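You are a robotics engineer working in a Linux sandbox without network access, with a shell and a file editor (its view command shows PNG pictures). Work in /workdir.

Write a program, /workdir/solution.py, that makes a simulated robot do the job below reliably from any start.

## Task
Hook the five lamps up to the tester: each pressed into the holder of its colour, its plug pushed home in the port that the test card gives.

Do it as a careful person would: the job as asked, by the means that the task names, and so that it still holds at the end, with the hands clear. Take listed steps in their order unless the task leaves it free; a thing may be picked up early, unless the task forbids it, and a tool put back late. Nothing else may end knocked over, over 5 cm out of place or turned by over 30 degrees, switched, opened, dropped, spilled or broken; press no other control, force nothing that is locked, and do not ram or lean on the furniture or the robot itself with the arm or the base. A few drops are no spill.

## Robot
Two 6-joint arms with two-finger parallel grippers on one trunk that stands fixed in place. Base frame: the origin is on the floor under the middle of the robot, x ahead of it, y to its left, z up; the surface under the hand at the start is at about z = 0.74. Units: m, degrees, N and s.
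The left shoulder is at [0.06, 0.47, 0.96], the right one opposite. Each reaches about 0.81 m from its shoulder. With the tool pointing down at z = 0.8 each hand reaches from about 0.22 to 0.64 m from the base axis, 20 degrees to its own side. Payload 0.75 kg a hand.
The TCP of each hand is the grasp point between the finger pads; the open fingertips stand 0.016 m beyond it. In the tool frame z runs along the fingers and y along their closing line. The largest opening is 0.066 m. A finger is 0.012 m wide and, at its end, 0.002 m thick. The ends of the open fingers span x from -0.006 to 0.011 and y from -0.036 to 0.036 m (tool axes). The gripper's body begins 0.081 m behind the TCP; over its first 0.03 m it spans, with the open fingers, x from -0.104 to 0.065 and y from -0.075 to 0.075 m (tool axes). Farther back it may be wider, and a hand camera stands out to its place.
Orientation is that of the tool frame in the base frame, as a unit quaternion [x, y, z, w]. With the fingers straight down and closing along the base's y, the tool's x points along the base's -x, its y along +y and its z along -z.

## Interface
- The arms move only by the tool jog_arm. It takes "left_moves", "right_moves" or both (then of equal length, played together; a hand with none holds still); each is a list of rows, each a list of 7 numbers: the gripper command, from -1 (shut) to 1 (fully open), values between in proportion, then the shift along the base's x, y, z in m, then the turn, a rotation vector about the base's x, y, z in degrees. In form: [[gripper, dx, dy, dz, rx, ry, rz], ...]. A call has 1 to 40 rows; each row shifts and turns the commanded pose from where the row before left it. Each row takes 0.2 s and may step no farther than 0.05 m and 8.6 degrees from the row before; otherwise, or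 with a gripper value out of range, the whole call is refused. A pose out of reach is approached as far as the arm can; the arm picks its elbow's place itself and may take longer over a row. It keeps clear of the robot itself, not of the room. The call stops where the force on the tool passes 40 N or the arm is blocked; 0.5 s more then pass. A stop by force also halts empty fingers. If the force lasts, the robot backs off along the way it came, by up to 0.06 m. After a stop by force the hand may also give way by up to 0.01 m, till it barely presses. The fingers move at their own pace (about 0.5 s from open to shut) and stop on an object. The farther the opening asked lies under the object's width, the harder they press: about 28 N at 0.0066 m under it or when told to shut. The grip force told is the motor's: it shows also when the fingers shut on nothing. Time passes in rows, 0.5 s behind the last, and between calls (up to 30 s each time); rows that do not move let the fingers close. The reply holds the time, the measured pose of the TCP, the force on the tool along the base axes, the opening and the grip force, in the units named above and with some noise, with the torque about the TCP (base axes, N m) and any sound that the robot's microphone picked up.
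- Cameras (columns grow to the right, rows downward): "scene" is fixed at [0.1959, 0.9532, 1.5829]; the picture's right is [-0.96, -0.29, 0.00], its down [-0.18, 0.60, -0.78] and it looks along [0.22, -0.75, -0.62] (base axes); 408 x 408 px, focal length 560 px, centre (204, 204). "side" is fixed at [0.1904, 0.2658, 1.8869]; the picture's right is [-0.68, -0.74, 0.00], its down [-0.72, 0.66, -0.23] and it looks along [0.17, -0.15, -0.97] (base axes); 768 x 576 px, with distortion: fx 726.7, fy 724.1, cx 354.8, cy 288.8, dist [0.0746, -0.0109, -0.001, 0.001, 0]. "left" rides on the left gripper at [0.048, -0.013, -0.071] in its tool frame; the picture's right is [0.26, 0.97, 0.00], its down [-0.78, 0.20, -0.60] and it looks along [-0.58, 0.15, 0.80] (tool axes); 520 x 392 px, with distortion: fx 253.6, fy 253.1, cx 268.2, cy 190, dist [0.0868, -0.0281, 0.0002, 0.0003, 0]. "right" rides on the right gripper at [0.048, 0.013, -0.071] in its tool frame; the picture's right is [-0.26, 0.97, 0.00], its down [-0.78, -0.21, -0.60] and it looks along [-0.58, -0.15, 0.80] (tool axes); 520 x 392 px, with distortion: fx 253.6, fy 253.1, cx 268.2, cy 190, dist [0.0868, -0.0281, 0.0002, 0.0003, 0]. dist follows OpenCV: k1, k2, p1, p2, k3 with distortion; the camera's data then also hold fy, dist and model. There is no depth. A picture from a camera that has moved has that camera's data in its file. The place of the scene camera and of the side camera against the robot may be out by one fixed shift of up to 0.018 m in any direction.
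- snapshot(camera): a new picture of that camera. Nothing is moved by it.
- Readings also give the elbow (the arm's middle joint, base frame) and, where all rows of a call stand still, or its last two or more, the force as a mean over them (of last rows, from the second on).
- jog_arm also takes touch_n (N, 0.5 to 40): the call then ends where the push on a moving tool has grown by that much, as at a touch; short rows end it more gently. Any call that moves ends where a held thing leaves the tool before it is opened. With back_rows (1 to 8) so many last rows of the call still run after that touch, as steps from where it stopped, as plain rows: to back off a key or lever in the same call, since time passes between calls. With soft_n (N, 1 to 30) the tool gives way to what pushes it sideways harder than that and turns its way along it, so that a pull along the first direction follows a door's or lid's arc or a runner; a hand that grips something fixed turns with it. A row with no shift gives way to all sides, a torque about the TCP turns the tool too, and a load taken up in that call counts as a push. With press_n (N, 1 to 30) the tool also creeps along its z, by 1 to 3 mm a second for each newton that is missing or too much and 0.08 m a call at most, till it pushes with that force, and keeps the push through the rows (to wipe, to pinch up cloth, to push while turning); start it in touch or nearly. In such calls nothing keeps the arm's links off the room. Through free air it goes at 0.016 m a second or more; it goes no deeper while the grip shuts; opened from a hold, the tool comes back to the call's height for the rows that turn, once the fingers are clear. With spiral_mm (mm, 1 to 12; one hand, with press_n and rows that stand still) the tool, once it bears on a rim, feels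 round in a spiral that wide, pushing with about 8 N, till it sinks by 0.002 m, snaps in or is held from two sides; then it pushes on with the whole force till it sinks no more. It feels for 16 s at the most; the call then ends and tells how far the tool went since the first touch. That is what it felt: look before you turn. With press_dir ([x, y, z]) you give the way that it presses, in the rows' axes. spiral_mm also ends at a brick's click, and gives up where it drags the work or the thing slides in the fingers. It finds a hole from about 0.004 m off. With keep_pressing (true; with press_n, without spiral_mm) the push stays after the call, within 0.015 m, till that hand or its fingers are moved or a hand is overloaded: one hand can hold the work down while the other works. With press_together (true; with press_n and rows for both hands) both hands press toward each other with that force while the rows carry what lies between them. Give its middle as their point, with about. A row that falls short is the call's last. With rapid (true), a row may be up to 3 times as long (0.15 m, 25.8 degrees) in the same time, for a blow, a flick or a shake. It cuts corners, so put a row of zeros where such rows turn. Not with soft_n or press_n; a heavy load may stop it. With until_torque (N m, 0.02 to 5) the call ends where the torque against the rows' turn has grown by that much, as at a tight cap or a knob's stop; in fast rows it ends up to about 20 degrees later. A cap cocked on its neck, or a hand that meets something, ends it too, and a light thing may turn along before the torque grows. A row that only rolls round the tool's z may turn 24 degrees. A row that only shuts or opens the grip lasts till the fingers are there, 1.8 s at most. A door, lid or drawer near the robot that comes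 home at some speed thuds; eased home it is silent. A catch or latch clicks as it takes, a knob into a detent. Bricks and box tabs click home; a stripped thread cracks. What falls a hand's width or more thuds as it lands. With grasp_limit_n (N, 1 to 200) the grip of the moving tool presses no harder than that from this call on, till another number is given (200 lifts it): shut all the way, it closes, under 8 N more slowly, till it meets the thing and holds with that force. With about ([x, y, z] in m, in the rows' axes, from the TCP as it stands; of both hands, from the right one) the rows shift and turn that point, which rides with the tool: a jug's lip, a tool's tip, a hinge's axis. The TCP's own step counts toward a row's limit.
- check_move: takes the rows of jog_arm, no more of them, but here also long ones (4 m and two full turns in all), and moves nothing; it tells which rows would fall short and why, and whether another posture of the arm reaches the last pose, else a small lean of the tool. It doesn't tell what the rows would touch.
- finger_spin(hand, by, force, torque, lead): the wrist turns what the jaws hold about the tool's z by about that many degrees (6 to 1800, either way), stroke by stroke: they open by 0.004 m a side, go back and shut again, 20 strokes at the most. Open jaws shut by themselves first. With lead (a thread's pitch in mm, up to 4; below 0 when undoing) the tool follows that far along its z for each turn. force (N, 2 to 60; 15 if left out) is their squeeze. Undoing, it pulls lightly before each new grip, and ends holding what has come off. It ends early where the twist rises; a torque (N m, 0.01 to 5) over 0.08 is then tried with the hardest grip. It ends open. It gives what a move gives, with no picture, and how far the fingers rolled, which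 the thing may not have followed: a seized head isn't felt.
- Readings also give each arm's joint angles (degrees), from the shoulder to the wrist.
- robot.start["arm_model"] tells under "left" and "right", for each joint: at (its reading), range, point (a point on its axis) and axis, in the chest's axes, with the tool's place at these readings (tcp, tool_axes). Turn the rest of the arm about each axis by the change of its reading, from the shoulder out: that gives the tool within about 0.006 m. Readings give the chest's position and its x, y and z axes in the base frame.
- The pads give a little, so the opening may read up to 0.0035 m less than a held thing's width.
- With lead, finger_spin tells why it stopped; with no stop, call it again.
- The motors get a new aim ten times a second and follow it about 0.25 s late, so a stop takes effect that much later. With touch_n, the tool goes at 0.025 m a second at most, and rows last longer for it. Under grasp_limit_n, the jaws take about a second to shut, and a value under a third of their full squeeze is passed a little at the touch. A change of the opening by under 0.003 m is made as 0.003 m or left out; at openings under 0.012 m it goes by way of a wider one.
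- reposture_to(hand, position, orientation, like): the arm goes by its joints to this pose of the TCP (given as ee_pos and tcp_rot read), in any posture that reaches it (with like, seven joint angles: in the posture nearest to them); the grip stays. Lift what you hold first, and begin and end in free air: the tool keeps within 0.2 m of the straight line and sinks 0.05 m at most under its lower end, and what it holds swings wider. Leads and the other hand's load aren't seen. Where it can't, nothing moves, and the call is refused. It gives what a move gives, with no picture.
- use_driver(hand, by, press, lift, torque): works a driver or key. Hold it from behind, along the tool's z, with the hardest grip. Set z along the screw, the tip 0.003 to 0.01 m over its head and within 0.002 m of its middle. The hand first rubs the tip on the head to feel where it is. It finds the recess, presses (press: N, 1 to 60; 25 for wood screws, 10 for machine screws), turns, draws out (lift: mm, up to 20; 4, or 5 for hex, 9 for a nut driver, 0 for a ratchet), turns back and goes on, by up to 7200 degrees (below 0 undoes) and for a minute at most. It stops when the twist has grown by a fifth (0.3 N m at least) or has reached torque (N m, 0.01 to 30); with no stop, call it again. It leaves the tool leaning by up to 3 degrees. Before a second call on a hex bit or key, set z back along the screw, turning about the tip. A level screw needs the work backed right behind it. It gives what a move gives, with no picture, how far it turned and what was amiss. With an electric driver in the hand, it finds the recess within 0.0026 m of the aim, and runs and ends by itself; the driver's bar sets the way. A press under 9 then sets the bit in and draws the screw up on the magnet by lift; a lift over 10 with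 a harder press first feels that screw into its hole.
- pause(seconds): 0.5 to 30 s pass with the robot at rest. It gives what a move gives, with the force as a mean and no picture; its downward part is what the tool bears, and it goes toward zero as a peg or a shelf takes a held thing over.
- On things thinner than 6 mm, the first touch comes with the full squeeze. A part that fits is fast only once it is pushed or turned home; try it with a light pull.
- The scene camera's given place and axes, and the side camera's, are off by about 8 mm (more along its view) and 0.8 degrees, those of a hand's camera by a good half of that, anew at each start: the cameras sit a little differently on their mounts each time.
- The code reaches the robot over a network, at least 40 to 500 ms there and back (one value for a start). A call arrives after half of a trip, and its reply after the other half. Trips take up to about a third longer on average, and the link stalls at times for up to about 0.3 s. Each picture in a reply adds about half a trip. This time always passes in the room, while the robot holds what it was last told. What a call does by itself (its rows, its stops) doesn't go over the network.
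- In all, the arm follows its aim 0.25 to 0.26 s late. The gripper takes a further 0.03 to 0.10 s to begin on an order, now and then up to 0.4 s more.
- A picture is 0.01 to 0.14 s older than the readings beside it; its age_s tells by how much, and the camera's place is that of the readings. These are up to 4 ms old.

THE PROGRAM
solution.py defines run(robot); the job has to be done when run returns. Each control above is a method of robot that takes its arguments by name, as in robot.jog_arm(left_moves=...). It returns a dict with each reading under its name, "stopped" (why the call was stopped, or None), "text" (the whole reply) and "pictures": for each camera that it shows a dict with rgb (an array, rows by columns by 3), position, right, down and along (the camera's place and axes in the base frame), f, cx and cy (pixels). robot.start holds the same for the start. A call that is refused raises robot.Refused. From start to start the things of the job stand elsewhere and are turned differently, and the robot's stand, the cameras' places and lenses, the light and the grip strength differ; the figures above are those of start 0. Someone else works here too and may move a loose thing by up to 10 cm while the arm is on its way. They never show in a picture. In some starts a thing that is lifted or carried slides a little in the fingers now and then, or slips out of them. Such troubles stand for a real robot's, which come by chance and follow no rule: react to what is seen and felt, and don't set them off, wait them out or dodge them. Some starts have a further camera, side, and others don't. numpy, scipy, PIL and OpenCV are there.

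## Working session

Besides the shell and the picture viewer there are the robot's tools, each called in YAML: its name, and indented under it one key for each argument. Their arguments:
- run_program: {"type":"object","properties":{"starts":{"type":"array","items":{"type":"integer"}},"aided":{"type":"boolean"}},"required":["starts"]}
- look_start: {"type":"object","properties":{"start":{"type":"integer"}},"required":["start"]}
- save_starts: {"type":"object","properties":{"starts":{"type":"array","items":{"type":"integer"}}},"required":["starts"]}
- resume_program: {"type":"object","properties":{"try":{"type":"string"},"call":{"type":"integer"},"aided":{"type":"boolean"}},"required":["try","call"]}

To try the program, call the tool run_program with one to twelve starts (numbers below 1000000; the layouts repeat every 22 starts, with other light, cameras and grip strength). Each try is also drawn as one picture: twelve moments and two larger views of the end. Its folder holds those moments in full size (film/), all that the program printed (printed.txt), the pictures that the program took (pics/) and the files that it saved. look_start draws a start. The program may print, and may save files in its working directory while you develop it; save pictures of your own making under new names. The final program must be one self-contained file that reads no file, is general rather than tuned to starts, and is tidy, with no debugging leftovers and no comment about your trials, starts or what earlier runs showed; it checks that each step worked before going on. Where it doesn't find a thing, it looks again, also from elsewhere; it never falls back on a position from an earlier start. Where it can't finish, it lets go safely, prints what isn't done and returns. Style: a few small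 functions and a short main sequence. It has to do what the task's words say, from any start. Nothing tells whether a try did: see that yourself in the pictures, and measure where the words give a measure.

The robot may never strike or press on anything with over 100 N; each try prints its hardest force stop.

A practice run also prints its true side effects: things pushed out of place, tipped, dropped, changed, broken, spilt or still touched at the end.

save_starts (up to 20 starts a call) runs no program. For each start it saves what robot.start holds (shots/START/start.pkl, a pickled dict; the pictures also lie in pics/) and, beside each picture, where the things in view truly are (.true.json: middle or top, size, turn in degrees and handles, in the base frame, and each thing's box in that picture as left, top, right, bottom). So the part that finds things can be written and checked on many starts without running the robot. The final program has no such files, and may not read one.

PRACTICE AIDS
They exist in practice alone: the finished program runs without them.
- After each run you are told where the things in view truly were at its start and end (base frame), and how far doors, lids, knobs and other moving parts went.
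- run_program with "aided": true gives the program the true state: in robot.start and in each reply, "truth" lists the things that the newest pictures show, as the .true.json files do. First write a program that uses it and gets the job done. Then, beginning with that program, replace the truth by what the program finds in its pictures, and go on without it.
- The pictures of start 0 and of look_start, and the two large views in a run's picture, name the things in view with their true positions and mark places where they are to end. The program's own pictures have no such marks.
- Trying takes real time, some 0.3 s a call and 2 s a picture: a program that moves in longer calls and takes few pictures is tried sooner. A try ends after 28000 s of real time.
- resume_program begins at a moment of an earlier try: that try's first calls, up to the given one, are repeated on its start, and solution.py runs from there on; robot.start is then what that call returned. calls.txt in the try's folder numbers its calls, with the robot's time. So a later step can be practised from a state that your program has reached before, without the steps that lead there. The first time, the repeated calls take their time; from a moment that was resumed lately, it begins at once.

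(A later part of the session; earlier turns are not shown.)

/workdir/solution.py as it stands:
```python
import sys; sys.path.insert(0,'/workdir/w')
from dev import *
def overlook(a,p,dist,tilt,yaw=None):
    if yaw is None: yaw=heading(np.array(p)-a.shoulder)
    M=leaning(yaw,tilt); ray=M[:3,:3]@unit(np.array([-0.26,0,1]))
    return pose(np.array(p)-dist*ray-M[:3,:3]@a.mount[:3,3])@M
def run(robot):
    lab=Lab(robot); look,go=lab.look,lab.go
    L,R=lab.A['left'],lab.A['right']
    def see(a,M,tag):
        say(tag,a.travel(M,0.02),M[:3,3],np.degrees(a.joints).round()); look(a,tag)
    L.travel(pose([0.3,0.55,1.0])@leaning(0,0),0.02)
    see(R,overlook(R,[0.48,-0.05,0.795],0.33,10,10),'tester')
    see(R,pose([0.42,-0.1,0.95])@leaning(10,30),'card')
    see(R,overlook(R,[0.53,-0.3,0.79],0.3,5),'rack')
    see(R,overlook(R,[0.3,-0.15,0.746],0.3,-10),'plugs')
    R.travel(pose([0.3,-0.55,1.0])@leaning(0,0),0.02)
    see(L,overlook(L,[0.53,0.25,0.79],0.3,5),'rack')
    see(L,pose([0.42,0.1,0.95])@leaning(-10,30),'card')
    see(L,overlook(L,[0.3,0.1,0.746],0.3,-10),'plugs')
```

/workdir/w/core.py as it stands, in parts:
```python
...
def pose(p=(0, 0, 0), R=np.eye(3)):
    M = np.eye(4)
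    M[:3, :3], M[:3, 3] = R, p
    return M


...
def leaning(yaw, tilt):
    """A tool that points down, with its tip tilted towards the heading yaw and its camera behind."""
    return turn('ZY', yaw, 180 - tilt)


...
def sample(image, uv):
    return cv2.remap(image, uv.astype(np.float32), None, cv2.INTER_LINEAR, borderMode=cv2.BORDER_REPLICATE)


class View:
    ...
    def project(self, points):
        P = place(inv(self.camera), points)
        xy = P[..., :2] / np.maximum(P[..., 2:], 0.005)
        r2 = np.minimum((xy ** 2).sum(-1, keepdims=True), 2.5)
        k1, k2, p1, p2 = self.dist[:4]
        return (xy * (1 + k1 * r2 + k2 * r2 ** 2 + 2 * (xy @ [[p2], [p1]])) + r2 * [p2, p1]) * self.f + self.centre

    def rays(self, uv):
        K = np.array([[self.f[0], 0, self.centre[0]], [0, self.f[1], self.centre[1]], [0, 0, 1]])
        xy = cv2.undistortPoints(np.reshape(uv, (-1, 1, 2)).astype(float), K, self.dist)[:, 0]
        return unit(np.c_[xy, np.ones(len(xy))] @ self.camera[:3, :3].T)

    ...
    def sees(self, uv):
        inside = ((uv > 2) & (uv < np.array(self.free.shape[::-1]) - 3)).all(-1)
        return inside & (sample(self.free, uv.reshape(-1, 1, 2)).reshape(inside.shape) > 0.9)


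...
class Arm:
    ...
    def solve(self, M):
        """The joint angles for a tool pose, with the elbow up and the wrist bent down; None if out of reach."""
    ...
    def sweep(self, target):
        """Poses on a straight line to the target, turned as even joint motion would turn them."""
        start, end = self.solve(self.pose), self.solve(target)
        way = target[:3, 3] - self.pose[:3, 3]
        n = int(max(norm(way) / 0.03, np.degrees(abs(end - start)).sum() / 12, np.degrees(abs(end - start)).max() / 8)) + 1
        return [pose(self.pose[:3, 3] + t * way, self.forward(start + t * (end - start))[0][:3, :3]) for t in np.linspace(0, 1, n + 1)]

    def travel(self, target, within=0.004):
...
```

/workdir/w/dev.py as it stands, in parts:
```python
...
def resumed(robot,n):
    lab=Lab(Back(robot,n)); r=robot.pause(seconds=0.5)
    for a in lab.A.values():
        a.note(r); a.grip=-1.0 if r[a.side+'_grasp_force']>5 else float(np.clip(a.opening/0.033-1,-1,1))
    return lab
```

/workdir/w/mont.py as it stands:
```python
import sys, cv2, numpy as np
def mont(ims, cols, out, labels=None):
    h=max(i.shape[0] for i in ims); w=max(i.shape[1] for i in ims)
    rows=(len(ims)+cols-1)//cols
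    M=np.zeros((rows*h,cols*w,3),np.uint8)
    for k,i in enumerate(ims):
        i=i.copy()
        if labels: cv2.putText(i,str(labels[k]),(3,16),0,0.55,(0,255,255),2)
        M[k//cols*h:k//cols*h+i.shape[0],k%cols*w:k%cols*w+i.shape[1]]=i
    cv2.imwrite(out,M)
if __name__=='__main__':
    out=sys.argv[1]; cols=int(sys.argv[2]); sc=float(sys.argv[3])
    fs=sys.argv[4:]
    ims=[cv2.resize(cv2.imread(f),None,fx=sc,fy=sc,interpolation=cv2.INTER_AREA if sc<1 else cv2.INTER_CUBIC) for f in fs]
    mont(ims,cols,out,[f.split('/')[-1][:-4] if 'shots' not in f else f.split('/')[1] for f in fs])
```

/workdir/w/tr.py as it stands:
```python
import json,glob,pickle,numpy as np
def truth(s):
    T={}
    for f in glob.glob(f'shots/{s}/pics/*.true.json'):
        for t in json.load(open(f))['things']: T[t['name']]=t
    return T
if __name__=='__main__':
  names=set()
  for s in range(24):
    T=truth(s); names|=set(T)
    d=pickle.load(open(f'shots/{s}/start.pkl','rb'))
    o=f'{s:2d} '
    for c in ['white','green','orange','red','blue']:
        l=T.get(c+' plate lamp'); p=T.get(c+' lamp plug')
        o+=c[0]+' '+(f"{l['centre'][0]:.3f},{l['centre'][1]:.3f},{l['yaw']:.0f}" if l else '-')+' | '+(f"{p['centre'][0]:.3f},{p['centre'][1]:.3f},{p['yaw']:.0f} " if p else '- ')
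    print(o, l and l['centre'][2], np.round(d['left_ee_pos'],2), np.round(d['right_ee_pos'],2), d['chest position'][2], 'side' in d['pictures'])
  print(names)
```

run_program:
  starts: [0,1,3,4,5,10,12,14,17,20]
  aided: true

```text
start 0: the program ran to its end; ended at 28 s after 16 calls; force stops 0; side effects: none; picture: runs/014_start0/film.png
truly, at the start (base frame, m): orange lamp lead middle [0.454, 0.211, 0.747]; orange plate lamp middle [0.583, 0.267, 0.774], turned -88.0 degrees; orange lamp plug middle [0.42, 0.06, 0.746], turned -89.0 degrees; red lamp lead middle [0.446, -0.164, 0.747]; red plate lamp middle [0.598, -0.192, 0.774], turned -91.0 degrees; red lamp plug middle [0.376, -0.042, 0.746], turned -98.0 degrees; white lamp lead middle [0.413, 0.363, 0.747]; white plate lamp middle [0.578, 0.377, 0.774], turned -88.0 degrees; white lamp plug middle [0.302, 0.276, 0.746], turned 64.0 degrees; blue lamp lead middle [0.431, -0.236, 0.747]; blue plate lamp middle [0.597, -0.247, 0.774], turned -91.0 degrees; blue lamp plug middle [0.319, -0.151, 0.746], turned 122.0 degrees; green lamp lead middle [0.429, 0.291, 0.747]; green plate lamp middle [0.58, 0.322, 0.774], turned -88.0 degrees; green lamp plug middle [0.361, 0.168, 0.746], turned -80.0 degrees; brown kit mailer front wall middle [0.322, 0.84, 0.741], turned to 0.0 degrees (shut 90.0, open 0.0)
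truly, at the end (base frame, m): orange lamp lead middle [0.454, 0.211, 0.747]; orange plate lamp middle [0.583, 0.267, 0.774], turned -88.0 degrees; orange lamp plug middle [0.42, 0.06, 0.746], turned -89.0 degrees; red lamp lead middle [0.446, -0.164, 0.747]; red plate lamp middle [0.598, -0.192, 0.774], turned -91.0 degrees; red lamp plug middle [0.376, -0.042, 0.746], turned -98.0 degrees; white lamp lead middle [0.413, 0.363, 0.747]; white plate lamp middle [0.578, 0.377, 0.774], turned -88.0 degrees; white lamp plug middle [0.302, 0.276, 0.746], turned 64.0 degrees; blue lamp lead middle [0.431, -0.236, 0.747]; blue plate lamp middle [0.597, -0.247, 0.774], turned -91.0 degrees; blue lamp plug middle [0.319, -0.151, 0.746], turned 122.0 degrees; green lamp lead middle [0.429, 0.291, 0.747]; green plate lamp middle [0.58, 0.322, 0.774], turned -88.0 degrees; green lamp plug middle [0.361, 0.168, 0.746], turned -80.0 degrees; gold bolt pot middle [0.475, -0.545, 0.769], turned 21.0 degrees
truly, parts that move: brown kit mailer front wall turns from 90 (shut) to 0 (open) degrees: 0 at the start, 0 to 0 on the way, 0 at the end

start 1: the program ran to its end; ended at 31 s after 16 calls; force stops 0; side effects: none; picture: runs/014_start1/film.png
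truly, at the start (base frame, m): orange lamp lead middle [0.413, 0.131, 0.747]; orange plate lamp middle [0.553, 0.13, 0.774], turned -112.0 degrees; orange lamp plug middle [0.321, 0.006, 0.746], turned -113.0 degrees; red lamp lead middle [0.402, -0.268, 0.747]; red plate lamp middle [0.553, -0.299, 0.774], turned -93.0 degrees; red lamp plug middle [0.335, -0.144, 0.746], turned -99.0 degrees; white lamp lead middle [0.437, 0.286, 0.747]; white plate lamp middle [0.594, 0.232, 0.774], turned -112.0 degrees; white lamp plug middle [0.3, 0.252, 0.746], turned 41.0 degrees; blue lamp lead middle [0.385, -0.339, 0.747]; blue plate lamp middle [0.551, -0.354, 0.774], turned -93.0 degrees; blue lamp plug middle [0.275, -0.251, 0.746], turned 120.0 degrees; green lamp lead middle [0.422, 0.215, 0.747]; green plate lamp middle [0.573, 0.181, 0.774], turned -112.0 degrees; green lamp plug middle [0.31, 0.129, 0.746], turned -104.0 degrees; lamp tester middle [0.496, -0.068, 0.768], turned -86.0 degrees
truly, at the end (base frame, m): orange lamp lead middle [0.413, 0.131, 0.747]; orange plate lamp middle [0.553, 0.13, 0.774], turned -112.0 degrees; orange lamp plug middle [0.321, 0.006, 0.746], turned -113.0 degrees; red lamp lead middle [0.402, -0.268, 0.747]; red plate lamp middle [0.553, -0.299, 0.774], turned -93.0 degrees; red lamp plug middle [0.335, -0.144, 0.746], turned -99.0 degrees; white lamp lead middle [0.437, 0.286, 0.747]; white plate lamp middle [0.594, 0.232, 0.774], turned -112.0 degrees; white lamp plug middle [0.3, 0.252, 0.746], turned 41.0 degrees; blue lamp lead middle [0.385, -0.339, 0.747]; blue plate lamp middle [0.551, -0.354, 0.774], turned -93.0 degrees; blue lamp plug middle [0.275, -0.251, 0.746], turned 120.0 degrees; green lamp lead middle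 [0.422, 0.215, 0.747]; green plate lamp middle [0.573, 0.181, 0.774], turned -112.0 degrees; green lamp plug middle [0.31, 0.129, 0.746], turned -104.0 degrees; gold bolt pot middle [0.425, -0.645, 0.769], turned 21.0 degrees
truly, parts that move: brown kit mailer right front ear turns from 90 (shut) to 0 (open) degrees: -0 at the start, -0 to -0 on the way, -0 at the end

start 3: the program ran to its end; ended at 28 s after 16 calls; force stops 0; side effects: none; picture: runs/014_start3/film.png
truly, at the start (base frame, m): orange lamp lead middle [0.401, 0.196, 0.747]; orange plate lamp middle [0.527, 0.258, 0.774], turned -85.0 degrees; orange lamp plug middle [0.374, 0.044, 0.746], turned -87.0 degrees; red lamp lead middle [0.394, -0.197, 0.747]; red plate lamp middle [0.542, -0.242, 0.774], turned -98.0 degrees; red lamp plug middle [0.339, -0.068, 0.746], turned -105.0 degrees; white lamp lead middle [0.353, 0.346, 0.747]; white plate lamp middle [0.518, 0.367, 0.774], turned -85.0 degrees; white lamp plug middle [0.246, 0.254, 0.746], turned 67.0 degrees; blue lamp lead middle [0.371, -0.267, 0.747]; blue plate lamp middle [0.535, -0.297, 0.774], turned -98.0 degrees; blue lamp plug middle [0.27, -0.169, 0.746], turned 115.0 degrees; green lamp lead middle [0.372, 0.275, 0.747]; green plate lamp middle [0.522, 0.313, 0.774], turned -85.0 degrees; green lamp plug middle [0.31, 0.149, 0.746], turned -78.0 degrees; lamp tester middle [0.521, -0.002, 0.768], turned -107.0 degrees
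truly, at the end (base frame, m): orange lamp lead middle [0.401, 0.196, 0.747]; orange plate lamp middle [0.527, 0.258, 0.774], turned -85.0 degrees; orange lamp plug middle [0.374, 0.044, 0.746], turned -87.0 degrees; red lamp lead middle [0.394, -0.197, 0.747]; red plate lamp middle [0.542, -0.242, 0.774], turned -98.0 degrees; red lamp plug middle [0.339, -0.068, 0.746], turned -105.0 degrees; white lamp lead middle [0.353, 0.346, 0.747]; white plate lamp middle [0.518, 0.367, 0.774], turned -85.0 degrees; white lamp plug middle [0.246, 0.254, 0.746], turned 67.0 degrees; blue lamp lead middle [0.371, -0.267, 0.747]; blue plate lamp middle [0.535, -0.297, 0.774], turned -98.0 degrees; blue lamp plug middle [0.27, -0.169, 0.746], turned 115.0 degrees; green lamp lead middle [0.372, 0.275, 0.747]; green plate lamp middle [0.522, 0.313, 0.774], turned -85.0 degrees; green lamp plug middle [0.31, 0.149, 0.746], turned -78.0 degrees; gold bolt pot middle [0.425, -0.595, 0.769], turned 21.0 degrees

start 4: the program ran to its end; ended at 34 s after 16 calls; force stops 0; side effects: none; picture: runs/014_start4/film.png
truly, at the start (base frame, m): orange lamp lead middle [0.391, 0.066, 0.747]; orange plate lamp middle [0.511, 0.139, 0.774], turned -80.0 degrees; orange lamp plug middle [0.378, -0.088, 0.746], turned -82.0 degrees; red lamp lead middle [0.317, -0.296, 0.747]; red plate lamp middle [0.461, -0.352, 0.774], turned -102.0 degrees; red lamp plug middle [0.271, -0.163, 0.746], turned -109.0 degrees; white lamp lead middle [0.329, 0.211, 0.747]; white plate lamp middle [0.492, 0.248, 0.774], turned -80.0 degrees; white lamp plug middle [0.231, 0.11, 0.746], turned 72.0 degrees; blue lamp lead middle [0.289, -0.364, 0.747]; blue plate lamp middle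 [0.45, -0.406, 0.774], turned -102.0 degrees; blue lamp plug middle [0.195, -0.259, 0.746], turned 111.0 degrees; green lamp lead middle [0.355, 0.143, 0.747]; green plate lamp middle [0.501, 0.193, 0.774], turned -80.0 degrees; green lamp plug middle [0.305, 0.011, 0.746], turned -72.0 degrees; lamp tester middle [0.491, -0.154, 0.768], turned -82.0 degrees
truly, at the end (base frame, m): orange lamp lead middle [0.391, 0.066, 0.747]; orange plate lamp middle [0.511, 0.139, 0.774], turned -80.0 degrees; orange lamp plug middle [0.378, -0.088, 0.746], turned -82.0 degrees; red lamp lead middle [0.317, -0.296, 0.747]; red plate lamp middle [0.461, -0.352, 0.774], turned -102.0 degrees; red lamp plug middle [0.271, -0.163, 0.746], turned -109.0 degrees; white lamp lead middle [0.329, 0.211, 0.747]; white plate lamp middle [0.492, 0.248, 0.774], turned -80.0 degrees; white lamp plug middle [0.231, 0.11, 0.746], turned 72.0 degrees; blue lamp lead middle [0.289, -0.364, 0.747]; blue plate lamp middle [0.45, -0.406, 0.774], turned -102.0 degrees; blue lamp plug middle [0.195, -0.259, 0.746], turned 111.0 degrees; green lamp lead middle [0.355, 0.143, 0.747]; green plate lamp middle [0.501, 0.193, 0.774], turned -80.0 degrees; green lamp plug middle [0.305, 0.011, 0.746], turned -72.0 degrees; lamp rack middle [0.501, 0.193, 0.751], turned -80.0 degrees
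truly, parts that move: brown kit mailer right outer wall turns from 90 (shut) to 0 (open) degrees: 0 at the start, 0 to 0 on the way, 0 at the end

start 5: the program ran to its end; ended at 35 s after 16 calls; force stops 0; side effects: none; picture: runs/014_start5/film.png
truly, at the start (base frame, m): orange lamp lead middle [0.348, 0.126, 0.747]; orange plate lamp middle [0.479, 0.174, 0.774], turned -91.0 degrees; orange lamp plug middle [0.305, -0.023, 0.746], turned -93.0 degrees; red lamp lead middle [0.318, -0.203, 0.747]; red plate lamp middle [0.472, -0.214, 0.774], turned -85.0 degrees; red lamp plug middle [0.235, -0.089, 0.746], turned -92.0 degrees; white lamp lead middle [0.316, 0.28, 0.747]; white plate lamp middle [0.482, 0.284, 0.774], turned -91.0 degrees; white lamp plug middle [0.2, 0.2, 0.746], turned 61.0 degrees; blue lamp lead middle [0.311, -0.276, 0.747]; blue plate lamp middle [0.477, -0.269, 0.774], turned -85.0 degrees; blue lamp plug middle [0.19, -0.203, 0.746], turned 128.0 degrees; green lamp lead middle [0.327, 0.208, 0.747]; green plate lamp middle [0.481, 0.229, 0.774], turned -91.0 degrees; green lamp plug middle [0.252, 0.089, 0.746], turned -84.0 degrees; lamp tester middle [0.427, -0.018, 0.768], turned -96.0 degrees
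truly, at the end (base frame, m): orange lamp lead middle [0.348, 0.126, 0.747]; orange plate lamp middle [0.479, 0.174, 0.774], turned -91.0 degrees; orange lamp plug middle [0.305, -0.023, 0.746], turned -93.0 degrees; red lamp lead middle [0.318, -0.203, 0.747]; red plate lamp middle [0.472, -0.214, 0.774], turned -85.0 degrees; red lamp plug middle [0.235, -0.089, 0.746], turned -92.0 degrees; white lamp lead middle [0.316, 0.28, 0.747]; white plate lamp middle [0.482, 0.284, 0.774], turned -91.0 degrees; white lamp plug middle [0.2, 0.2, 0.746], turned 61.0 degrees; blue lamp lead middle [0.311, -0.276, 0.747]; blue plate lamp middle [0.477, -0.269, 0.774], turned -85.0 degrees; blue lamp plug middle [0.19, -0.203, 0.746], turned 128.0 degrees; green lamp lead middle [0.327, 0.208, 0.747]; green plate lamp middle [0.481, 0.229, 0.774], turned -91.0 degrees; green lamp plug middle [0.252, 0.089, 0.746], turned -84.0 degrees; gold bolt pot middle [0.375, -0.595, 0.769], turned 21.0 degrees
truly, parts that move: brown kit mailer right inner wall turns from 90 (shut) to 0 (open) degrees: 0 at the start, 0 to 0 on the way, 0 at the end

start 10: the program ran to its end; ended at 34 s after 16 calls; force stops 0; side effects: none; picture: runs/014_start10/film.png
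truly, at the start (base frame, m): orange lamp lead middle [0.411, -0.034, 0.747]; orange plate lamp middle [0.543, 0.016, 0.774], turned -91.0 degrees; orange lamp plug middle [0.369, -0.182, 0.746], turned -92.0 degrees; red lamp lead middle [0.468, -0.357, 0.747]; red plate lamp middle [0.623, -0.36, 0.774], turned -82.0 degrees; red lamp plug middle [0.38, -0.248, 0.746], turned -89.0 degrees; white lamp lead middle [0.378, 0.121, 0.747]; white plate lamp middle [0.545, 0.126, 0.774], turned -91.0 degrees; white lamp plug middle [0.263, 0.04, 0.746], turned 61.0 degrees; blue lamp lead middle [0.466, -0.43, 0.747]; blue plate lamp middle [0.631, -0.414, 0.774], turned -82.0 degrees; blue lamp plug middle [0.341, -0.364, 0.746], turned 131.0 degrees; green lamp lead middle [0.39, 0.048, 0.747]; green plate lamp middle [0.544, 0.071, 0.774], turned -91.0 degrees; green lamp plug middle [0.316, -0.071, 0.746], turned -83.0 degrees; lamp rack middle [0.544, 0.071, 0.751], turned -91.0 degrees
truly, at the end (base frame, m): orange lamp lead middle [0.411, -0.034, 0.747]; orange plate lamp middle [0.543, 0.016, 0.774], turned -91.0 degrees; orange lamp plug middle [0.369, -0.182, 0.746], turned -92.0 degrees; red lamp lead middle [0.468, -0.357, 0.747]; red plate lamp middle [0.623, -0.36, 0.774], turned -82.0 degrees; red lamp plug middle [0.38, -0.248, 0.746], turned -89.0 degrees; white lamp lead middle [0.378, 0.121, 0.747]; white plate lamp middle [0.545, 0.126, 0.774], turned -91.0 degrees; white lamp plug middle [0.263, 0.04, 0.746], turned 61.0 degrees; blue lamp lead middle [0.466, -0.43, 0.747]; blue plate lamp middle [0.631, -0.414, 0.774], turned -82.0 degrees; blue lamp plug middle [0.341, -0.364, 0.746], turned 131.0 degrees; green lamp lead middle [0.39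, 0.048, 0.747]; green plate lamp middle [0.544, 0.071, 0.774], turned -91.0 degrees; green lamp plug middle [0.316, -0.071, 0.746], turned -83.0 degrees; fixings packet middle [0.335, 0.32, 0.75], turned -4.0 degrees
truly, parts that move: brown kit mailer right front ear turns from 90 (shut) to 0 (open) degrees: -0 at the start, -0 to -0 on the way, -0 at the end

start 12: the program ran to its end; ended at 27 s after 16 calls; force stops 0; side effects: none; picture: runs/014_start12/film.png
truly, at the start (base frame, m): orange lamp lead middle [0.438, 0.05, 0.747]; orange plate lamp middle [0.578, 0.063, 0.774], turned -106.0 degrees; orange lamp plug middle [0.359, -0.083, 0.746], turned -108.0 degrees; red lamp lead middle [0.505, -0.309, 0.747]; red plate lamp middle [0.647, -0.369, 0.774], turned -104.0 degrees; red lamp plug middle [0.463, -0.175, 0.746], turned -111.0 degrees; white lamp lead middle [0.447, 0.207, 0.747]; white plate lamp middle [0.608, 0.169, 0.774], turned -106.0 degrees; white lamp plug middle [0.314, 0.159, 0.746], turned 46.0 degrees; blue lamp lead middle [0.475, -0.376, 0.747]; blue plate lamp middle [0.634, -0.423, 0.774], turned -104.0 degrees; blue lamp plug middle [0.384, -0.268, 0.746], turned 109.0 degrees; green lamp lead middle [0.439, 0.134, 0.747]; green plate lamp middle [0.593, 0.116, 0.774], turned -106.0 degrees; green lamp plug middle [0.337, 0.038, 0.746], turned -98.0 degrees; brown kit mailer middle [0.415, 0.64, 0.741], turned -90.0 degrees
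truly, at the end (base frame, m): orange lamp lead middle [0.438, 0.05, 0.747]; orange plate lamp middle [0.578, 0.063, 0.774], turned -106.0 degrees; orange lamp plug middle [0.359, -0.083, 0.746], turned -108.0 degrees; red lamp lead middle [0.505, -0.309, 0.747]; red plate lamp middle [0.647, -0.369, 0.774], turned -104.0 degrees; red lamp plug middle [0.463, -0.175, 0.746], turned -111.0 degrees; white lamp lead middle [0.447, 0.207, 0.747]; white plate lamp middle [0.608, 0.169, 0.774], turned -106.0 degrees; white lamp plug middle [0.314, 0.159, 0.746], turned 46.0 degrees; blue lamp lead middle [0.475, -0.376, 0.747]; blue plate lamp middle [0.634, -0.423, 0.774], turned -104.0 degrees; blue lamp plug middle [0.384, -0.268, 0.746], turned 109.0 degrees; green lamp lead middle [0.439, 0.134, 0.747]; green plate lamp middle [0.593, 0.116, 0.774], turned -106.0 degrees; green lamp plug middle [0.337, 0.038, 0.746], turned -98.0 degrees; fixings packet middle [0.385, 0.32, 0.75], turned -4.0 degrees
truly, parts that move: brown kit mailer right front ear turns from 90 (shut) to 0 (open) degrees: -0 at the start, -0 to -0 on the way, -0 at the end

start 14: the program ran to its end; ended at 34 s after 16 calls; force stops 0; side effects: none; picture: runs/014_start14/film.png
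truly, at the start (base frame, m): orange lamp lead middle [0.413, 0.236, 0.747]; orange plate lamp middle [0.539, 0.298, 0.774], turned -86.0 degrees; orange lamp plug middle [0.385, 0.084, 0.746], turned -87.0 degrees; red lamp lead middle [0.461, -0.18, 0.747]; red plate lamp middle [0.612, -0.146, 0.774], turned -68.0 degrees; red lamp plug middle [0.349, -0.095, 0.746], turned -75.0 degrees; white lamp lead middle [0.366, 0.387, 0.747]; white plate lamp middle [0.531, 0.407, 0.774], turned -86.0 degrees; white lamp plug middle [0.259, 0.295, 0.746], turned 67.0 degrees; blue lamp lead middle [0.475, -0.252, 0.747]; blue plate lamp middle [0.632, -0.197, 0.774], turned -68.0 degrees; blue lamp plug middle [0.339, -0.218, 0.746], turned 145.0 degrees; green lamp lead middle [0.385, 0.316, 0.747]; green plate lamp middle [0.535, 0.353, 0.774], turned -86.0 degrees; green lamp plug middle [0.322, 0.19, 0.746], turned -78.0 degrees; lamp rack middle [0.535, 0.353, 0.751], turned -86.0 degrees
truly, at the end (base frame, m): orange lamp lead middle [0.413, 0.236, 0.747]; orange plate lamp middle [0.539, 0.298, 0.774], turned -86.0 degrees; orange lamp plug middle [0.385, 0.084, 0.746], turned -87.0 degrees; red lamp lead middle [0.461, -0.18, 0.747]; red plate lamp middle [0.612, -0.146, 0.774], turned -68.0 degrees; red lamp plug middle [0.349, -0.095, 0.746], turned -75.0 degrees; white lamp lead middle [0.366, 0.387, 0.747]; white plate lamp middle [0.531, 0.407, 0.774], turned -86.0 degrees; white lamp plug middle [0.259, 0.295, 0.746], turned 67.0 degrees; blue lamp lead middle [0.475, -0.252, 0.747]; blue plate lamp middle [0.632, -0.197, 0.774], turned -68.0 degrees; blue lamp plug middle [0.339, -0.218, 0.746], turned 145.0 degrees; green lamp lead middle [0.385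, 0.316, 0.747]; green plate lamp middle [0.535, 0.353, 0.774], turned -86.0 degrees; green lamp plug middle [0.322, 0.19, 0.746], turned -78.0 degrees; gold bolt pot middle [0.425, -0.545, 0.769], turned 21.0 degrees

start 17: the program ran to its end; ended at 34 s after 16 calls; force stops 0; side effects: none; picture: runs/014_start17/film.png
truly, at the start (base frame, m): orange lamp lead middle [0.353, 0.232, 0.747]; orange plate lamp middle [0.476, 0.3, 0.774], turned -82.0 degrees; orange lamp plug middle [0.334, 0.078, 0.746], turned -84.0 degrees; red lamp lead middle [0.327, -0.127, 0.747]; red plate lamp middle [0.477, -0.169, 0.774], turned -96.0 degrees; red lamp plug middle [0.269, 0.001, 0.746], turned -103.0 degrees; white lamp lead middle [0.298, 0.379, 0.747]; white plate lamp middle [0.461, 0.409, 0.774], turned -82.0 degrees; white lamp plug middle [0.196, 0.282, 0.746], turned 70.0 degrees; blue lamp lead middle [0.306, -0.197, 0.747]; blue plate lamp middle [0.47, -0.224, 0.774], turned -96.0 degrees; blue lamp plug middle [0.202, -0.102, 0.746], turned 117.0 degrees; green lamp lead middle [0.321, 0.31, 0.747]; green plate lamp middle [0.469, 0.354, 0.774], turned -82.0 degrees; green lamp plug middle [0.265, 0.18, 0.746], turned -75.0 degrees; lamp tester middle [0.487, 0.051, 0.768], turned -81.0 degrees
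truly, at the end (base frame, m): orange lamp lead middle [0.353, 0.232, 0.747]; orange plate lamp middle [0.476, 0.3, 0.774], turned -82.0 degrees; orange lamp plug middle [0.334, 0.078, 0.746], turned -84.0 degrees; red lamp lead middle [0.327, -0.127, 0.747]; red plate lamp middle [0.477, -0.169, 0.774], turned -96.0 degrees; red lamp plug middle [0.269, 0.001, 0.746], turned -103.0 degrees; white lamp lead middle [0.298, 0.379, 0.747]; white plate lamp middle [0.461, 0.409, 0.774], turned -82.0 degrees; white lamp plug middle [0.196, 0.282, 0.746], turned 70.0 degrees; blue lamp lead middle [0.306, -0.197, 0.747]; blue plate lamp middle [0.47, -0.224, 0.774], turned -96.0 degrees; blue lamp plug middle [0.202, -0.102, 0.746], turned 117.0 degrees; green lamp lead middle [0.321, 0.31, 0.747]; green plate lamp middle [0.469, 0.354, 0.774], turned -82.0 degrees; green lamp plug middle [0.265, 0.18, 0.746], turned -75.0 degrees; gold bolt pot middle [0.375, -0.545, 0.769], turned 21.0 degrees

start 20: the program ran to its end; ended at 33 s after 16 calls; force stops 0; side effects: none; picture: runs/014_start20/film.png
truly, at the start (base frame, m): orange lamp lead middle [0.378, 0.036, 0.747]; orange plate lamp middle [0.492, 0.118, 0.774], turned -75.0 degrees; orange lamp plug middle [0.378, -0.119, 0.746], turned -77.0 degrees; red lamp lead middle [0.382, -0.332, 0.747]; red plate lamp middle [0.524, -0.392, 0.774], turned -104.0 degrees; red lamp plug middle [0.34, -0.197, 0.746], turned -111.0 degrees; white lamp lead middle [0.305, 0.175, 0.747]; white plate lamp middle [0.464, 0.225, 0.774], turned -75.0 degrees; white lamp plug middle [0.216, 0.066, 0.746], turned 77.0 degrees; blue lamp lead middle [0.352, -0.399, 0.747]; blue plate lamp middle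 [0.511, -0.446, 0.774], turned -104.0 degrees; blue lamp plug middle [0.261, -0.291, 0.746], turned 109.0 degrees; green lamp lead middle [0.336, 0.109, 0.747]; green plate lamp middle [0.478, 0.171, 0.774], turned -75.0 degrees; green lamp plug middle [0.297, -0.026, 0.746], turned -68.0 degrees; lamp rack middle [0.478, 0.171, 0.751], turned -75.0 degrees
truly, at the end (base frame, m): orange lamp lead middle [0.378, 0.036, 0.747]; orange plate lamp middle [0.492, 0.118, 0.774], turned -75.0 degrees; orange lamp plug middle [0.378, -0.119, 0.746], turned -77.0 degrees; red lamp lead middle [0.382, -0.332, 0.747]; red plate lamp middle [0.524, -0.392, 0.774], turned -104.0 degrees; red lamp plug middle [0.34, -0.197, 0.746], turned -111.0 degrees; white lamp lead middle [0.305, 0.175, 0.747]; white plate lamp middle [0.464, 0.225, 0.774], turned -75.0 degrees; white lamp plug middle [0.216, 0.066, 0.746], turned 77.0 degrees; blue lamp lead middle [0.352, -0.399, 0.747]; blue plate lamp middle [0.511, -0.446, 0.774], turned -104.0 degrees; blue lamp plug middle [0.261, -0.291, 0.746], turned 109.0 degrees; green lamp lead middle [0.336, 0.109, 0.747]; green plate lamp middle [0.478, 0.171, 0.774], turned -75.0 degrees; green lamp plug middle [0.297, -0.026, 0.746], turned -68.0 degrees; lamp rack middle [0.478, 0.171, 0.751], turned -75.0 degrees
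truly, parts that move: brown kit mailer right outer wall turns from 90 (shut) to 0 (open) degrees: 0 at the start, 0 to 0 on the way, 0 at the end
```

```bash
cd /workdir
grep -h False runs/014_*/log.txt | head; head -qn2 runs/014_*/log.txt | cut -c1-9 | tr '\n' ' '; cat > w/vv.py <<'E'
import sys; sys.path.insert(0,'/workdir/w')
import pickle,cv2,numpy as np,glob
from mont import mont
fs=sorted(glob.glob(sys.argv[1]+'_*/views.pkl')); sc=float(sys.argv[2]); cols=int(sys.argv[3]); ims=[];lab=[]
for i in map(int,sys.argv[4:]):
  for f in fs:
    V=pickle.load(open(f,'rb')); ims.append(cv2.resize(V[i][1].raw[...,::-1],None,fx=sc,fy=sc,interpolation=cv2.INTER_AREA)); lab.append(f.split('start')[1].split('/')[0]+' '+V[i][0])
mont(ims,cols,'/workdir/w/m2.png',lab)
E
python3 w/vv.py runs/014 0.58 5 0 1 5
```

```text
left 116  right 112 left 113  right 111 left 111  right 115 left 116  right 110 left 111  right 115 left 109  right 109 left 104  right 114 left 107  right 113 left 107  right 112 left 115  right 114 
```

View /workdir/w/m2.png

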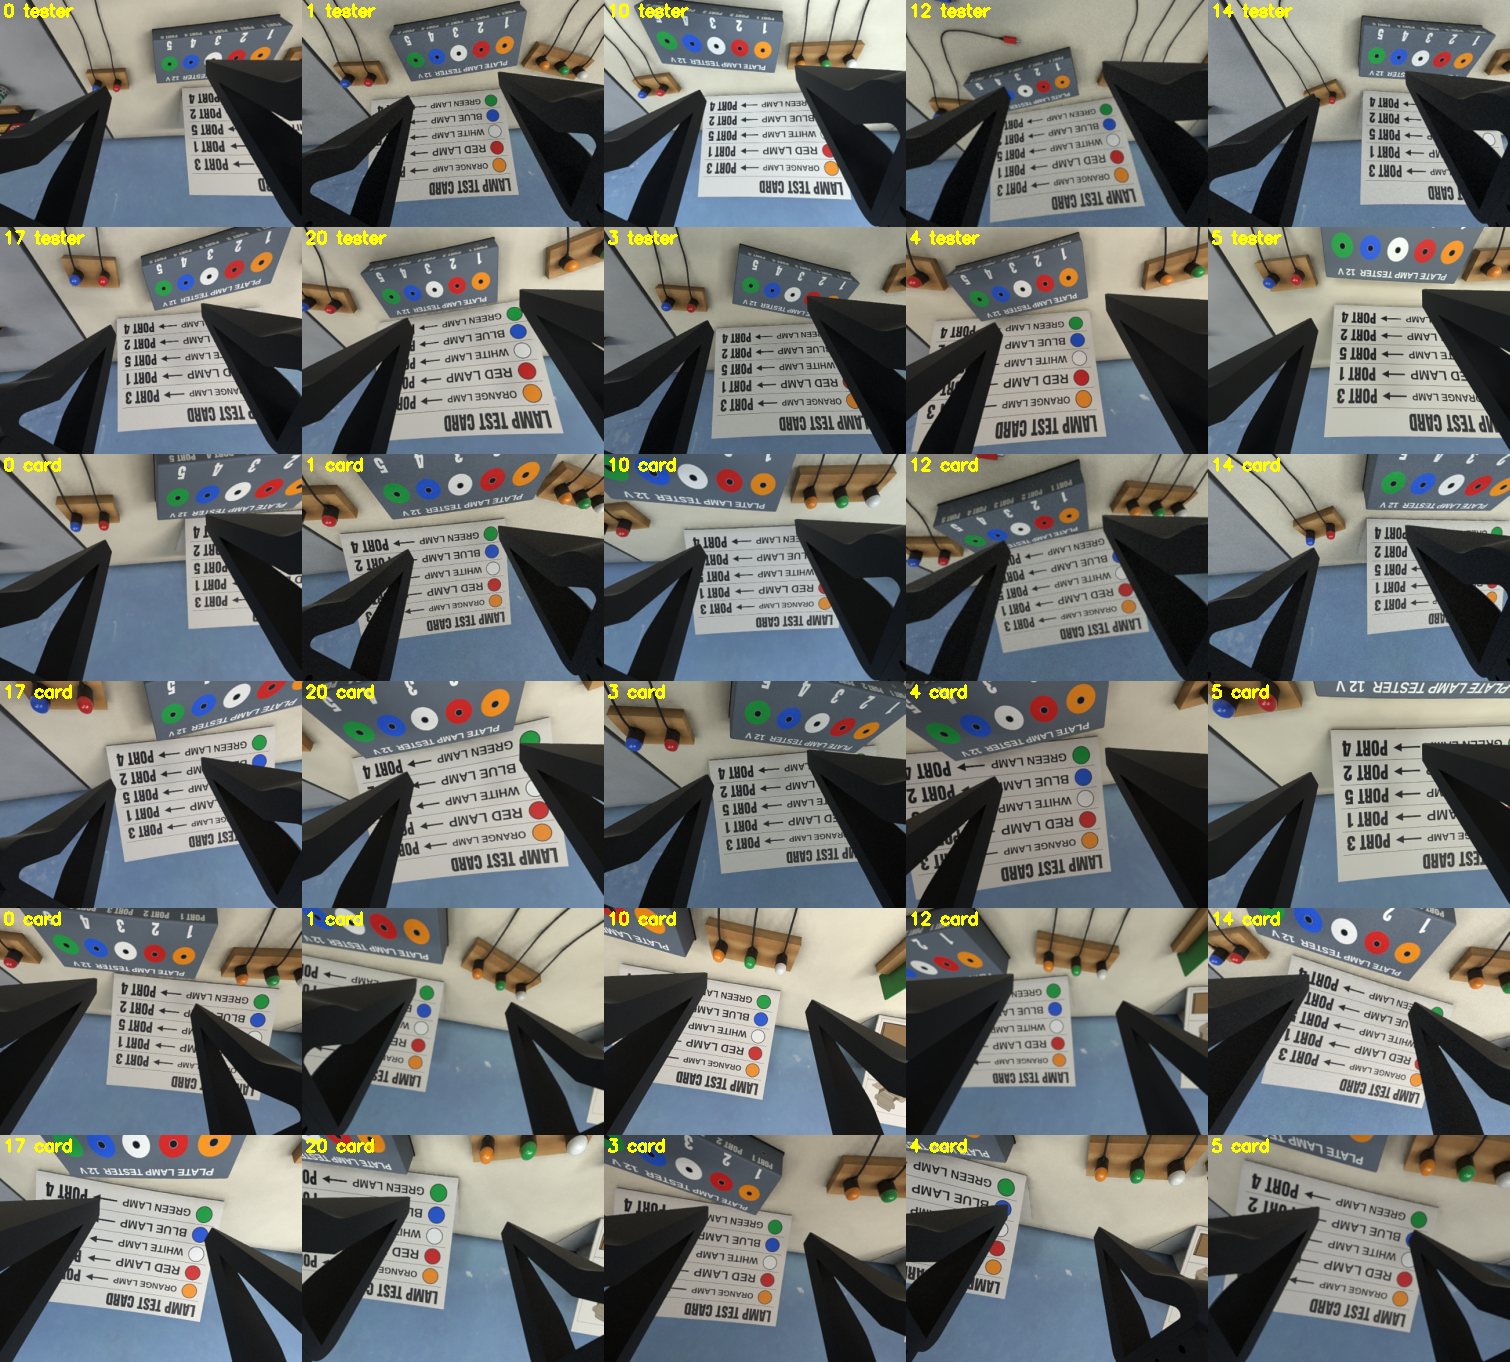

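```bash
cd /workdir/w; cat > t15.py <<'E'
from dev import *
for s,i,j in ((1,0,1),(4,0,1),(20,0,1),(12,0,5),(10,0,5)):
    V=pickle.load(open(f'../runs/014_start{s}/views.pkl','rb'))
    out=[]
    for c,(lo,hi) in dict(orange=(8,22),red=(170,185),blue=(105,120),green=(55,80)).items():
        A=np.zeros((3,3));b=np.zeros(3)
        for k in(i,j):
            v=V[k][1]; hsv=cv2.cvtColor(v.raw,cv2.COLOR_RGB2HSV).astype(int); h=hsv[...,0]+180*(hsv[...,0]<5)
            m=((h>=lo)&(h<=hi)&(hsv[...,1]>165)&(hsv[...,2]>60)).astype(np.uint8)
            n,l,st,ce=cv2.connectedComponentsWithStats(m); ok=[q for q in range(1,n) if st[q,4]>120]
            if not ok: break
            q=max(ok,key=lambda q:ce[q,1]); r=v.rays(ce[q])[0]; P=np.eye(3)-np.outer(r,r); A+=P;b+=P@v.camera[:3,3]
        else: out.append((c,np.linalg.solve(A,b).round(3).tolist()))
    print(s,out)
E
python3 t15.py; cd ..; python3 w/vv.py runs/014 0.58 5 3 4 6
```

```text
1 [('orange', [0.769, 0.009, 0.923]), ('red', [0.742, 0.01, 0.882]), ('blue', [0.689, 0.012, 0.802]), ('green', [0.662, 0.012, 0.764])]
4 [('orange', [0.705, -0.041, 0.947]), ('red', [0.683, -0.04, 0.905]), ('blue', [0.64, -0.038, 0.819]), ('green', [0.618, -0.037, 0.775])]
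20 [('orange', [0.695, 0.067, 0.946]), ('red', [0.674, 0.067, 0.903]), ('blue', [0.318, -0.076, 1.071]), ('green', [0.621, 0.073, 0.75])]
12 [('orange', [0.855, 0.094, 0.922]), ('red', [0.814, 0.084, 0.878]), ('blue', [0.738, 0.066, 0.799]), ('green', [0.701, 0.058, 0.764])]
10 [('orange', [0.735, 0.092, 0.955]), ('red', [0.723, 0.093, 0.916]), ('blue', [0.328, 0.013, 1.049]), ('green', [0.301, 0.025, 1.085])]
```

View /workdir/w/m2.png

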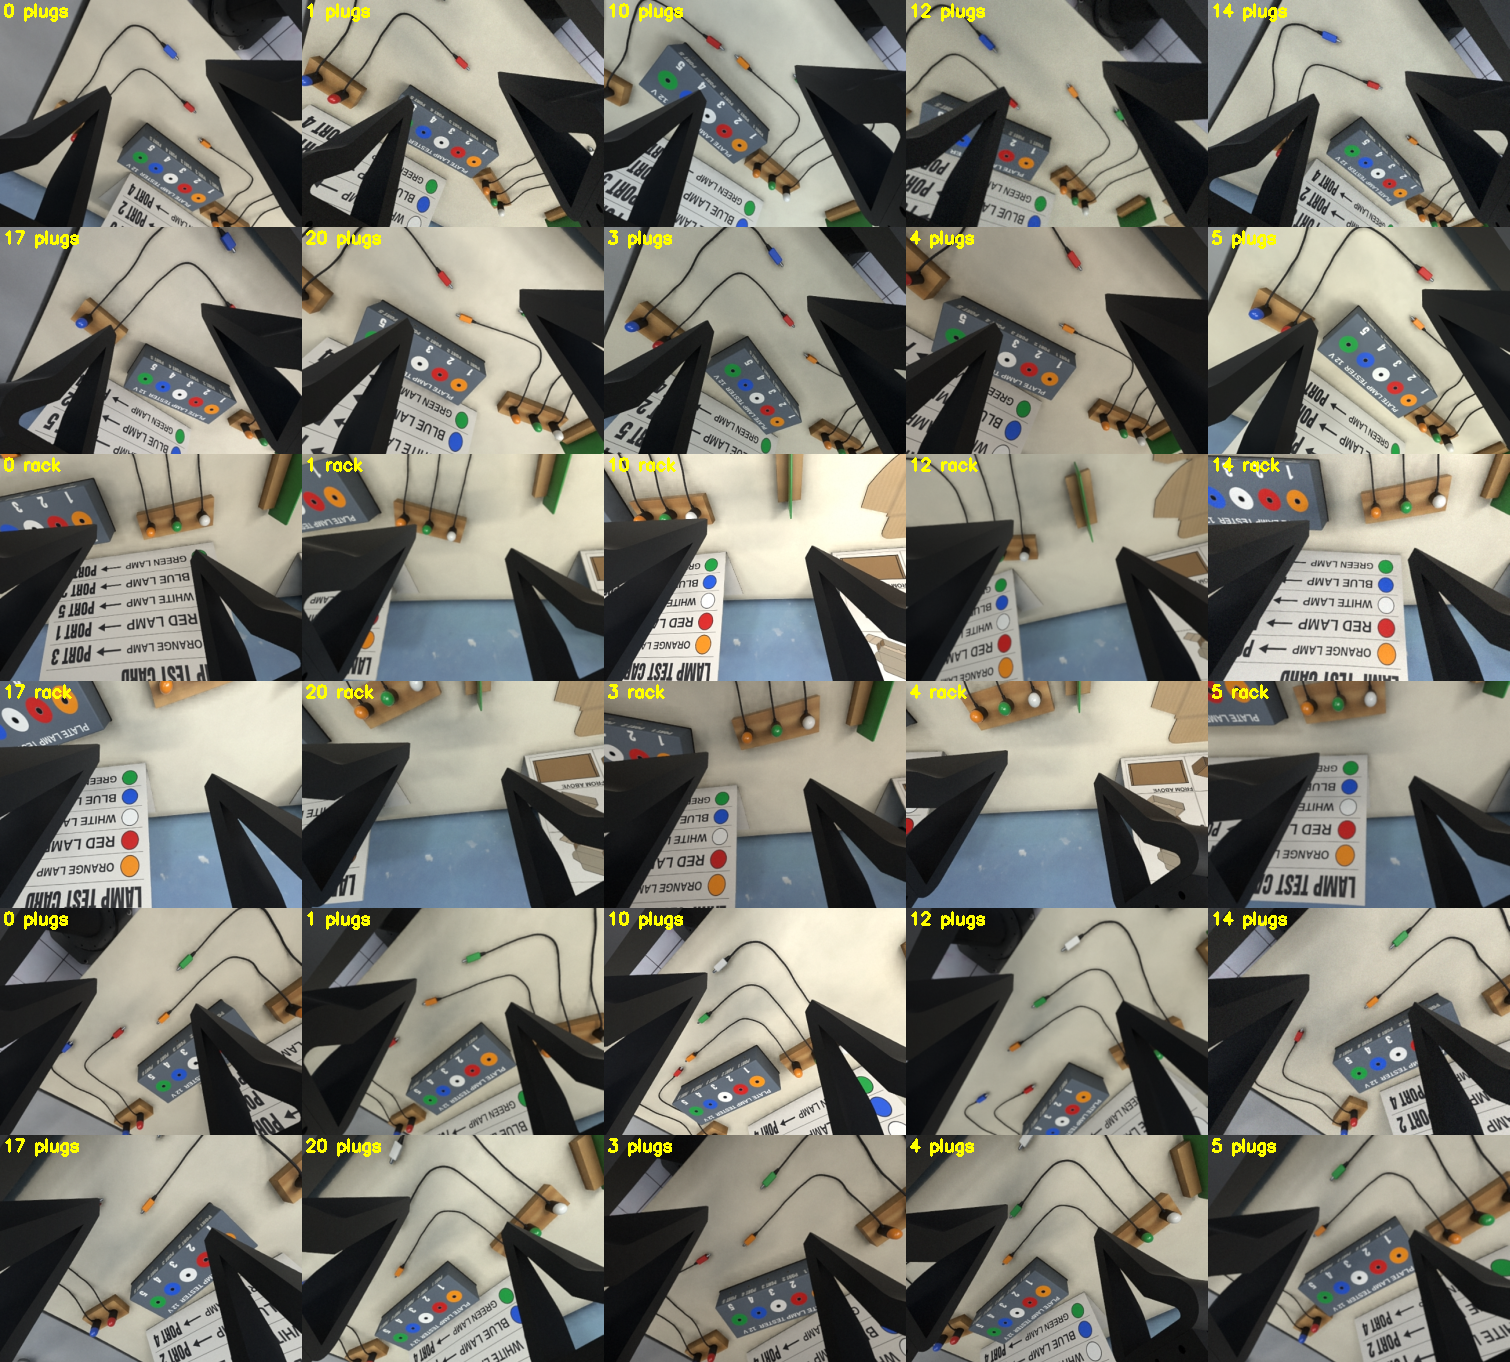

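```bash
cd /workdir/w
cat > t16.py <<'E'
from dev import *
from mont import mont
from tr import truth as TT
import os; os.chdir('..')
ims=[]
for f,i in (('014_start10',6),('014_start14',3),('011_start19',2),('007_start19',1)):
    v=pickle.load(open(f'runs/{f}/views.pkl','rb'))[i][1]
    im=(255*(v.raw[...,::-1]/255.)**.6).astype(np.uint8).copy()
    c,_=cv2.findContours((v.free<.5).astype(np.uint8),cv2.RETR_LIST,cv2.CHAIN_APPROX_NONE); cv2.drawContours(im,c,-1,(0,0,255),1); ims.append(cv2.resize(im,None,fx=1.2,fy=1.2))
mont(ims,2,'w/m2.png')
for s in (0,1,3,4,5,10,12,14,17,20):
    V=pickle.load(open(f'runs/014_start{s}/views.pkl','rb')); o=[]
    for i in (0,2,3,4,6):
        v=V[i][1]; g=np.mgrid[.22:.6:.01,-.3:.3:.01].reshape(2,-1).T; uv=v.project(np.c_[g,g[:,0]*0+.74]); ok=v.sees(uv); px=sample(v.rgb,uv[ok][:,None])[:,0]
        b=px.sum(1); t=np.median(px[b>np.percentile(b,50)],0); o.append(t.round().astype(int).tolist())
    print(s,o)
E
python3 t16.py
```

```text
0 [[178, 172, 155], [175, 171, 154], [191, 185, 168], [166, 161, 144], [192, 186, 167]]
1 [[168, 160, 145], [167, 161, 151], [204, 199, 179], [177, 167, 150], [182, 178, 159]]
3 [[157, 156, 141], [141, 139, 125], [166, 165, 150], [151, 145, 130], [159, 152, 135]]
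4 [[175, 165, 147], [97, 102, 107], [175, 167, 148], [197, 193, 174], [184, 179, 162]]
5 [[188, 184, 164], [199, 197, 175], [214, 209, 186], [154, 151, 139], [178, 174, 159]]
10 [[215, 216, 200], [149, 152, 158], [192, 195, 183], [229, 223, 201], [235, 227, 205]]
12 [[173, 171, 153], [153, 152, 137], [184, 183, 165], [168, 165, 149], [184, 181, 162]]
14 [[185, 185, 169], [181, 182, 167], [193, 193, 178], [183, 173, 160], [198, 193, 176]]
17 [[185, 178, 163], [186, 180, 166], [193, 187, 172], [193, 192, 176], [191, 188, 173]]
20 [[174, 166, 151], [139, 137, 140], [218, 212, 191], [175, 173, 159], [200, 197, 179]]
```

View /workdir/w/m2.png

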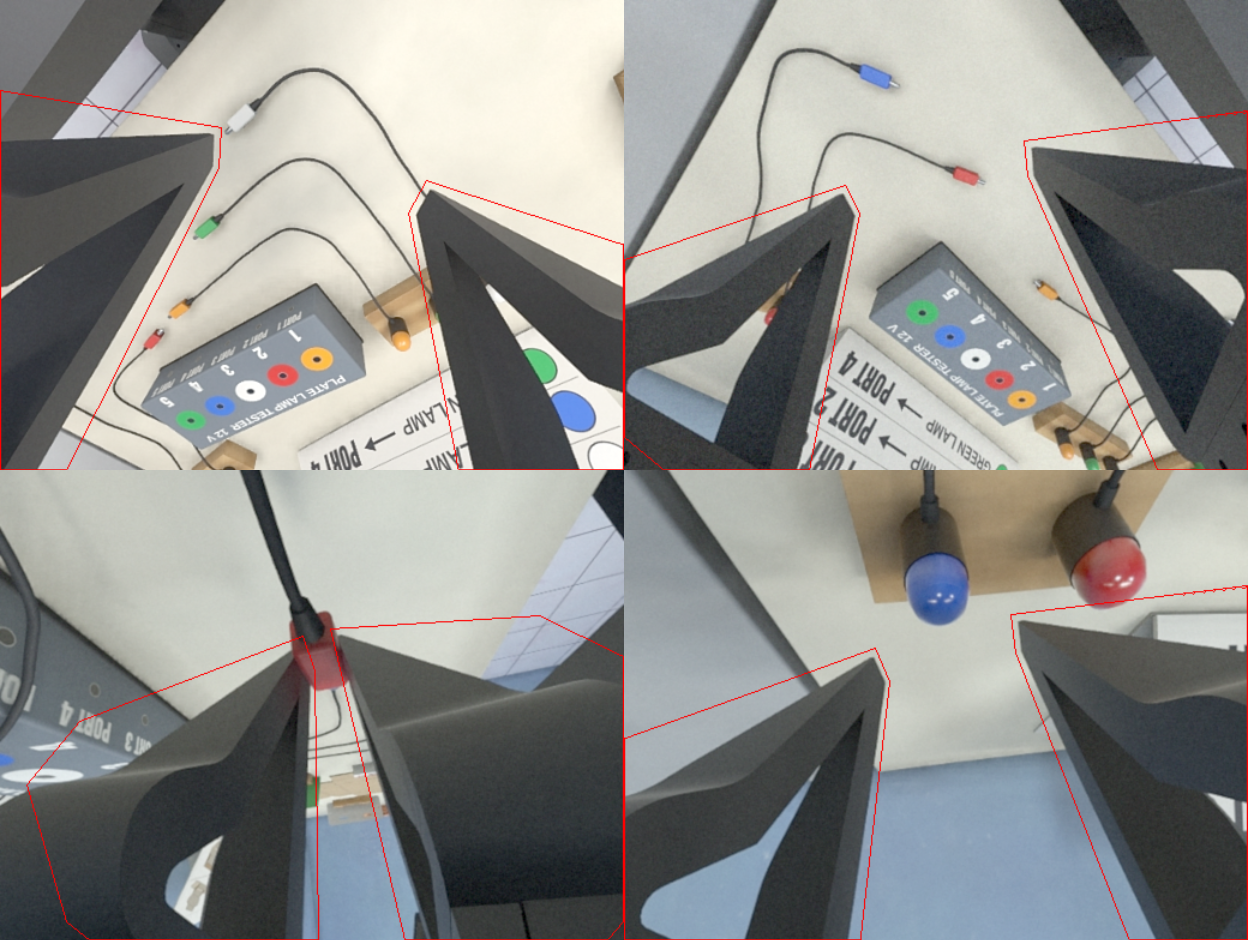

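```bash
cd /workdir; cat > solution.py <<'E'
import sys,re; sys.path.insert(0,'/workdir/w')
from dev import *
def run(robot):
    lab=resumed(robot,19); look,go=lab.look,lab.go
    L,R=lab.A['left'],lab.A['right']
    R.travel(pose([0.36,-0.2,0.92])@leaning(30,0),0.02)
    out=[]
    for y,z in ((-0.2,0.76),(0.0,0.76),(-0.35,0.76),(-0.2,0.86),(-0.2,0.95)):
      for h,t in ((0,0),(0,15),(0,30),(0,-15),(90,0),(90,30),(45,30),(150,0),(150,30),(-60,20)):
        M=pose([0.36,y,z])@leaning(h,t); path=R.sweep(M); path=path[::3]+[M]
        rows=[[1,*g[:3],*np.degrees(g[3:])] for g in map(gap,path,path[1:])]+[[1,-0.26,0,0,0,0,0]]
        r=robot.check_move(right_moves=rows)['text']
        m=re.findall(r'row (\d+): ([^;]*); short by ([\d.]+) m',r)
        s=[(int(a)==len(rows),b[-14:],round(0.1+float(c),3)) for a,b,c in m]
        out.append((y,z,h,t,s))
    pickle.dump(out,open('body.pkl','wb'))
E
```

```text
(no output)
```

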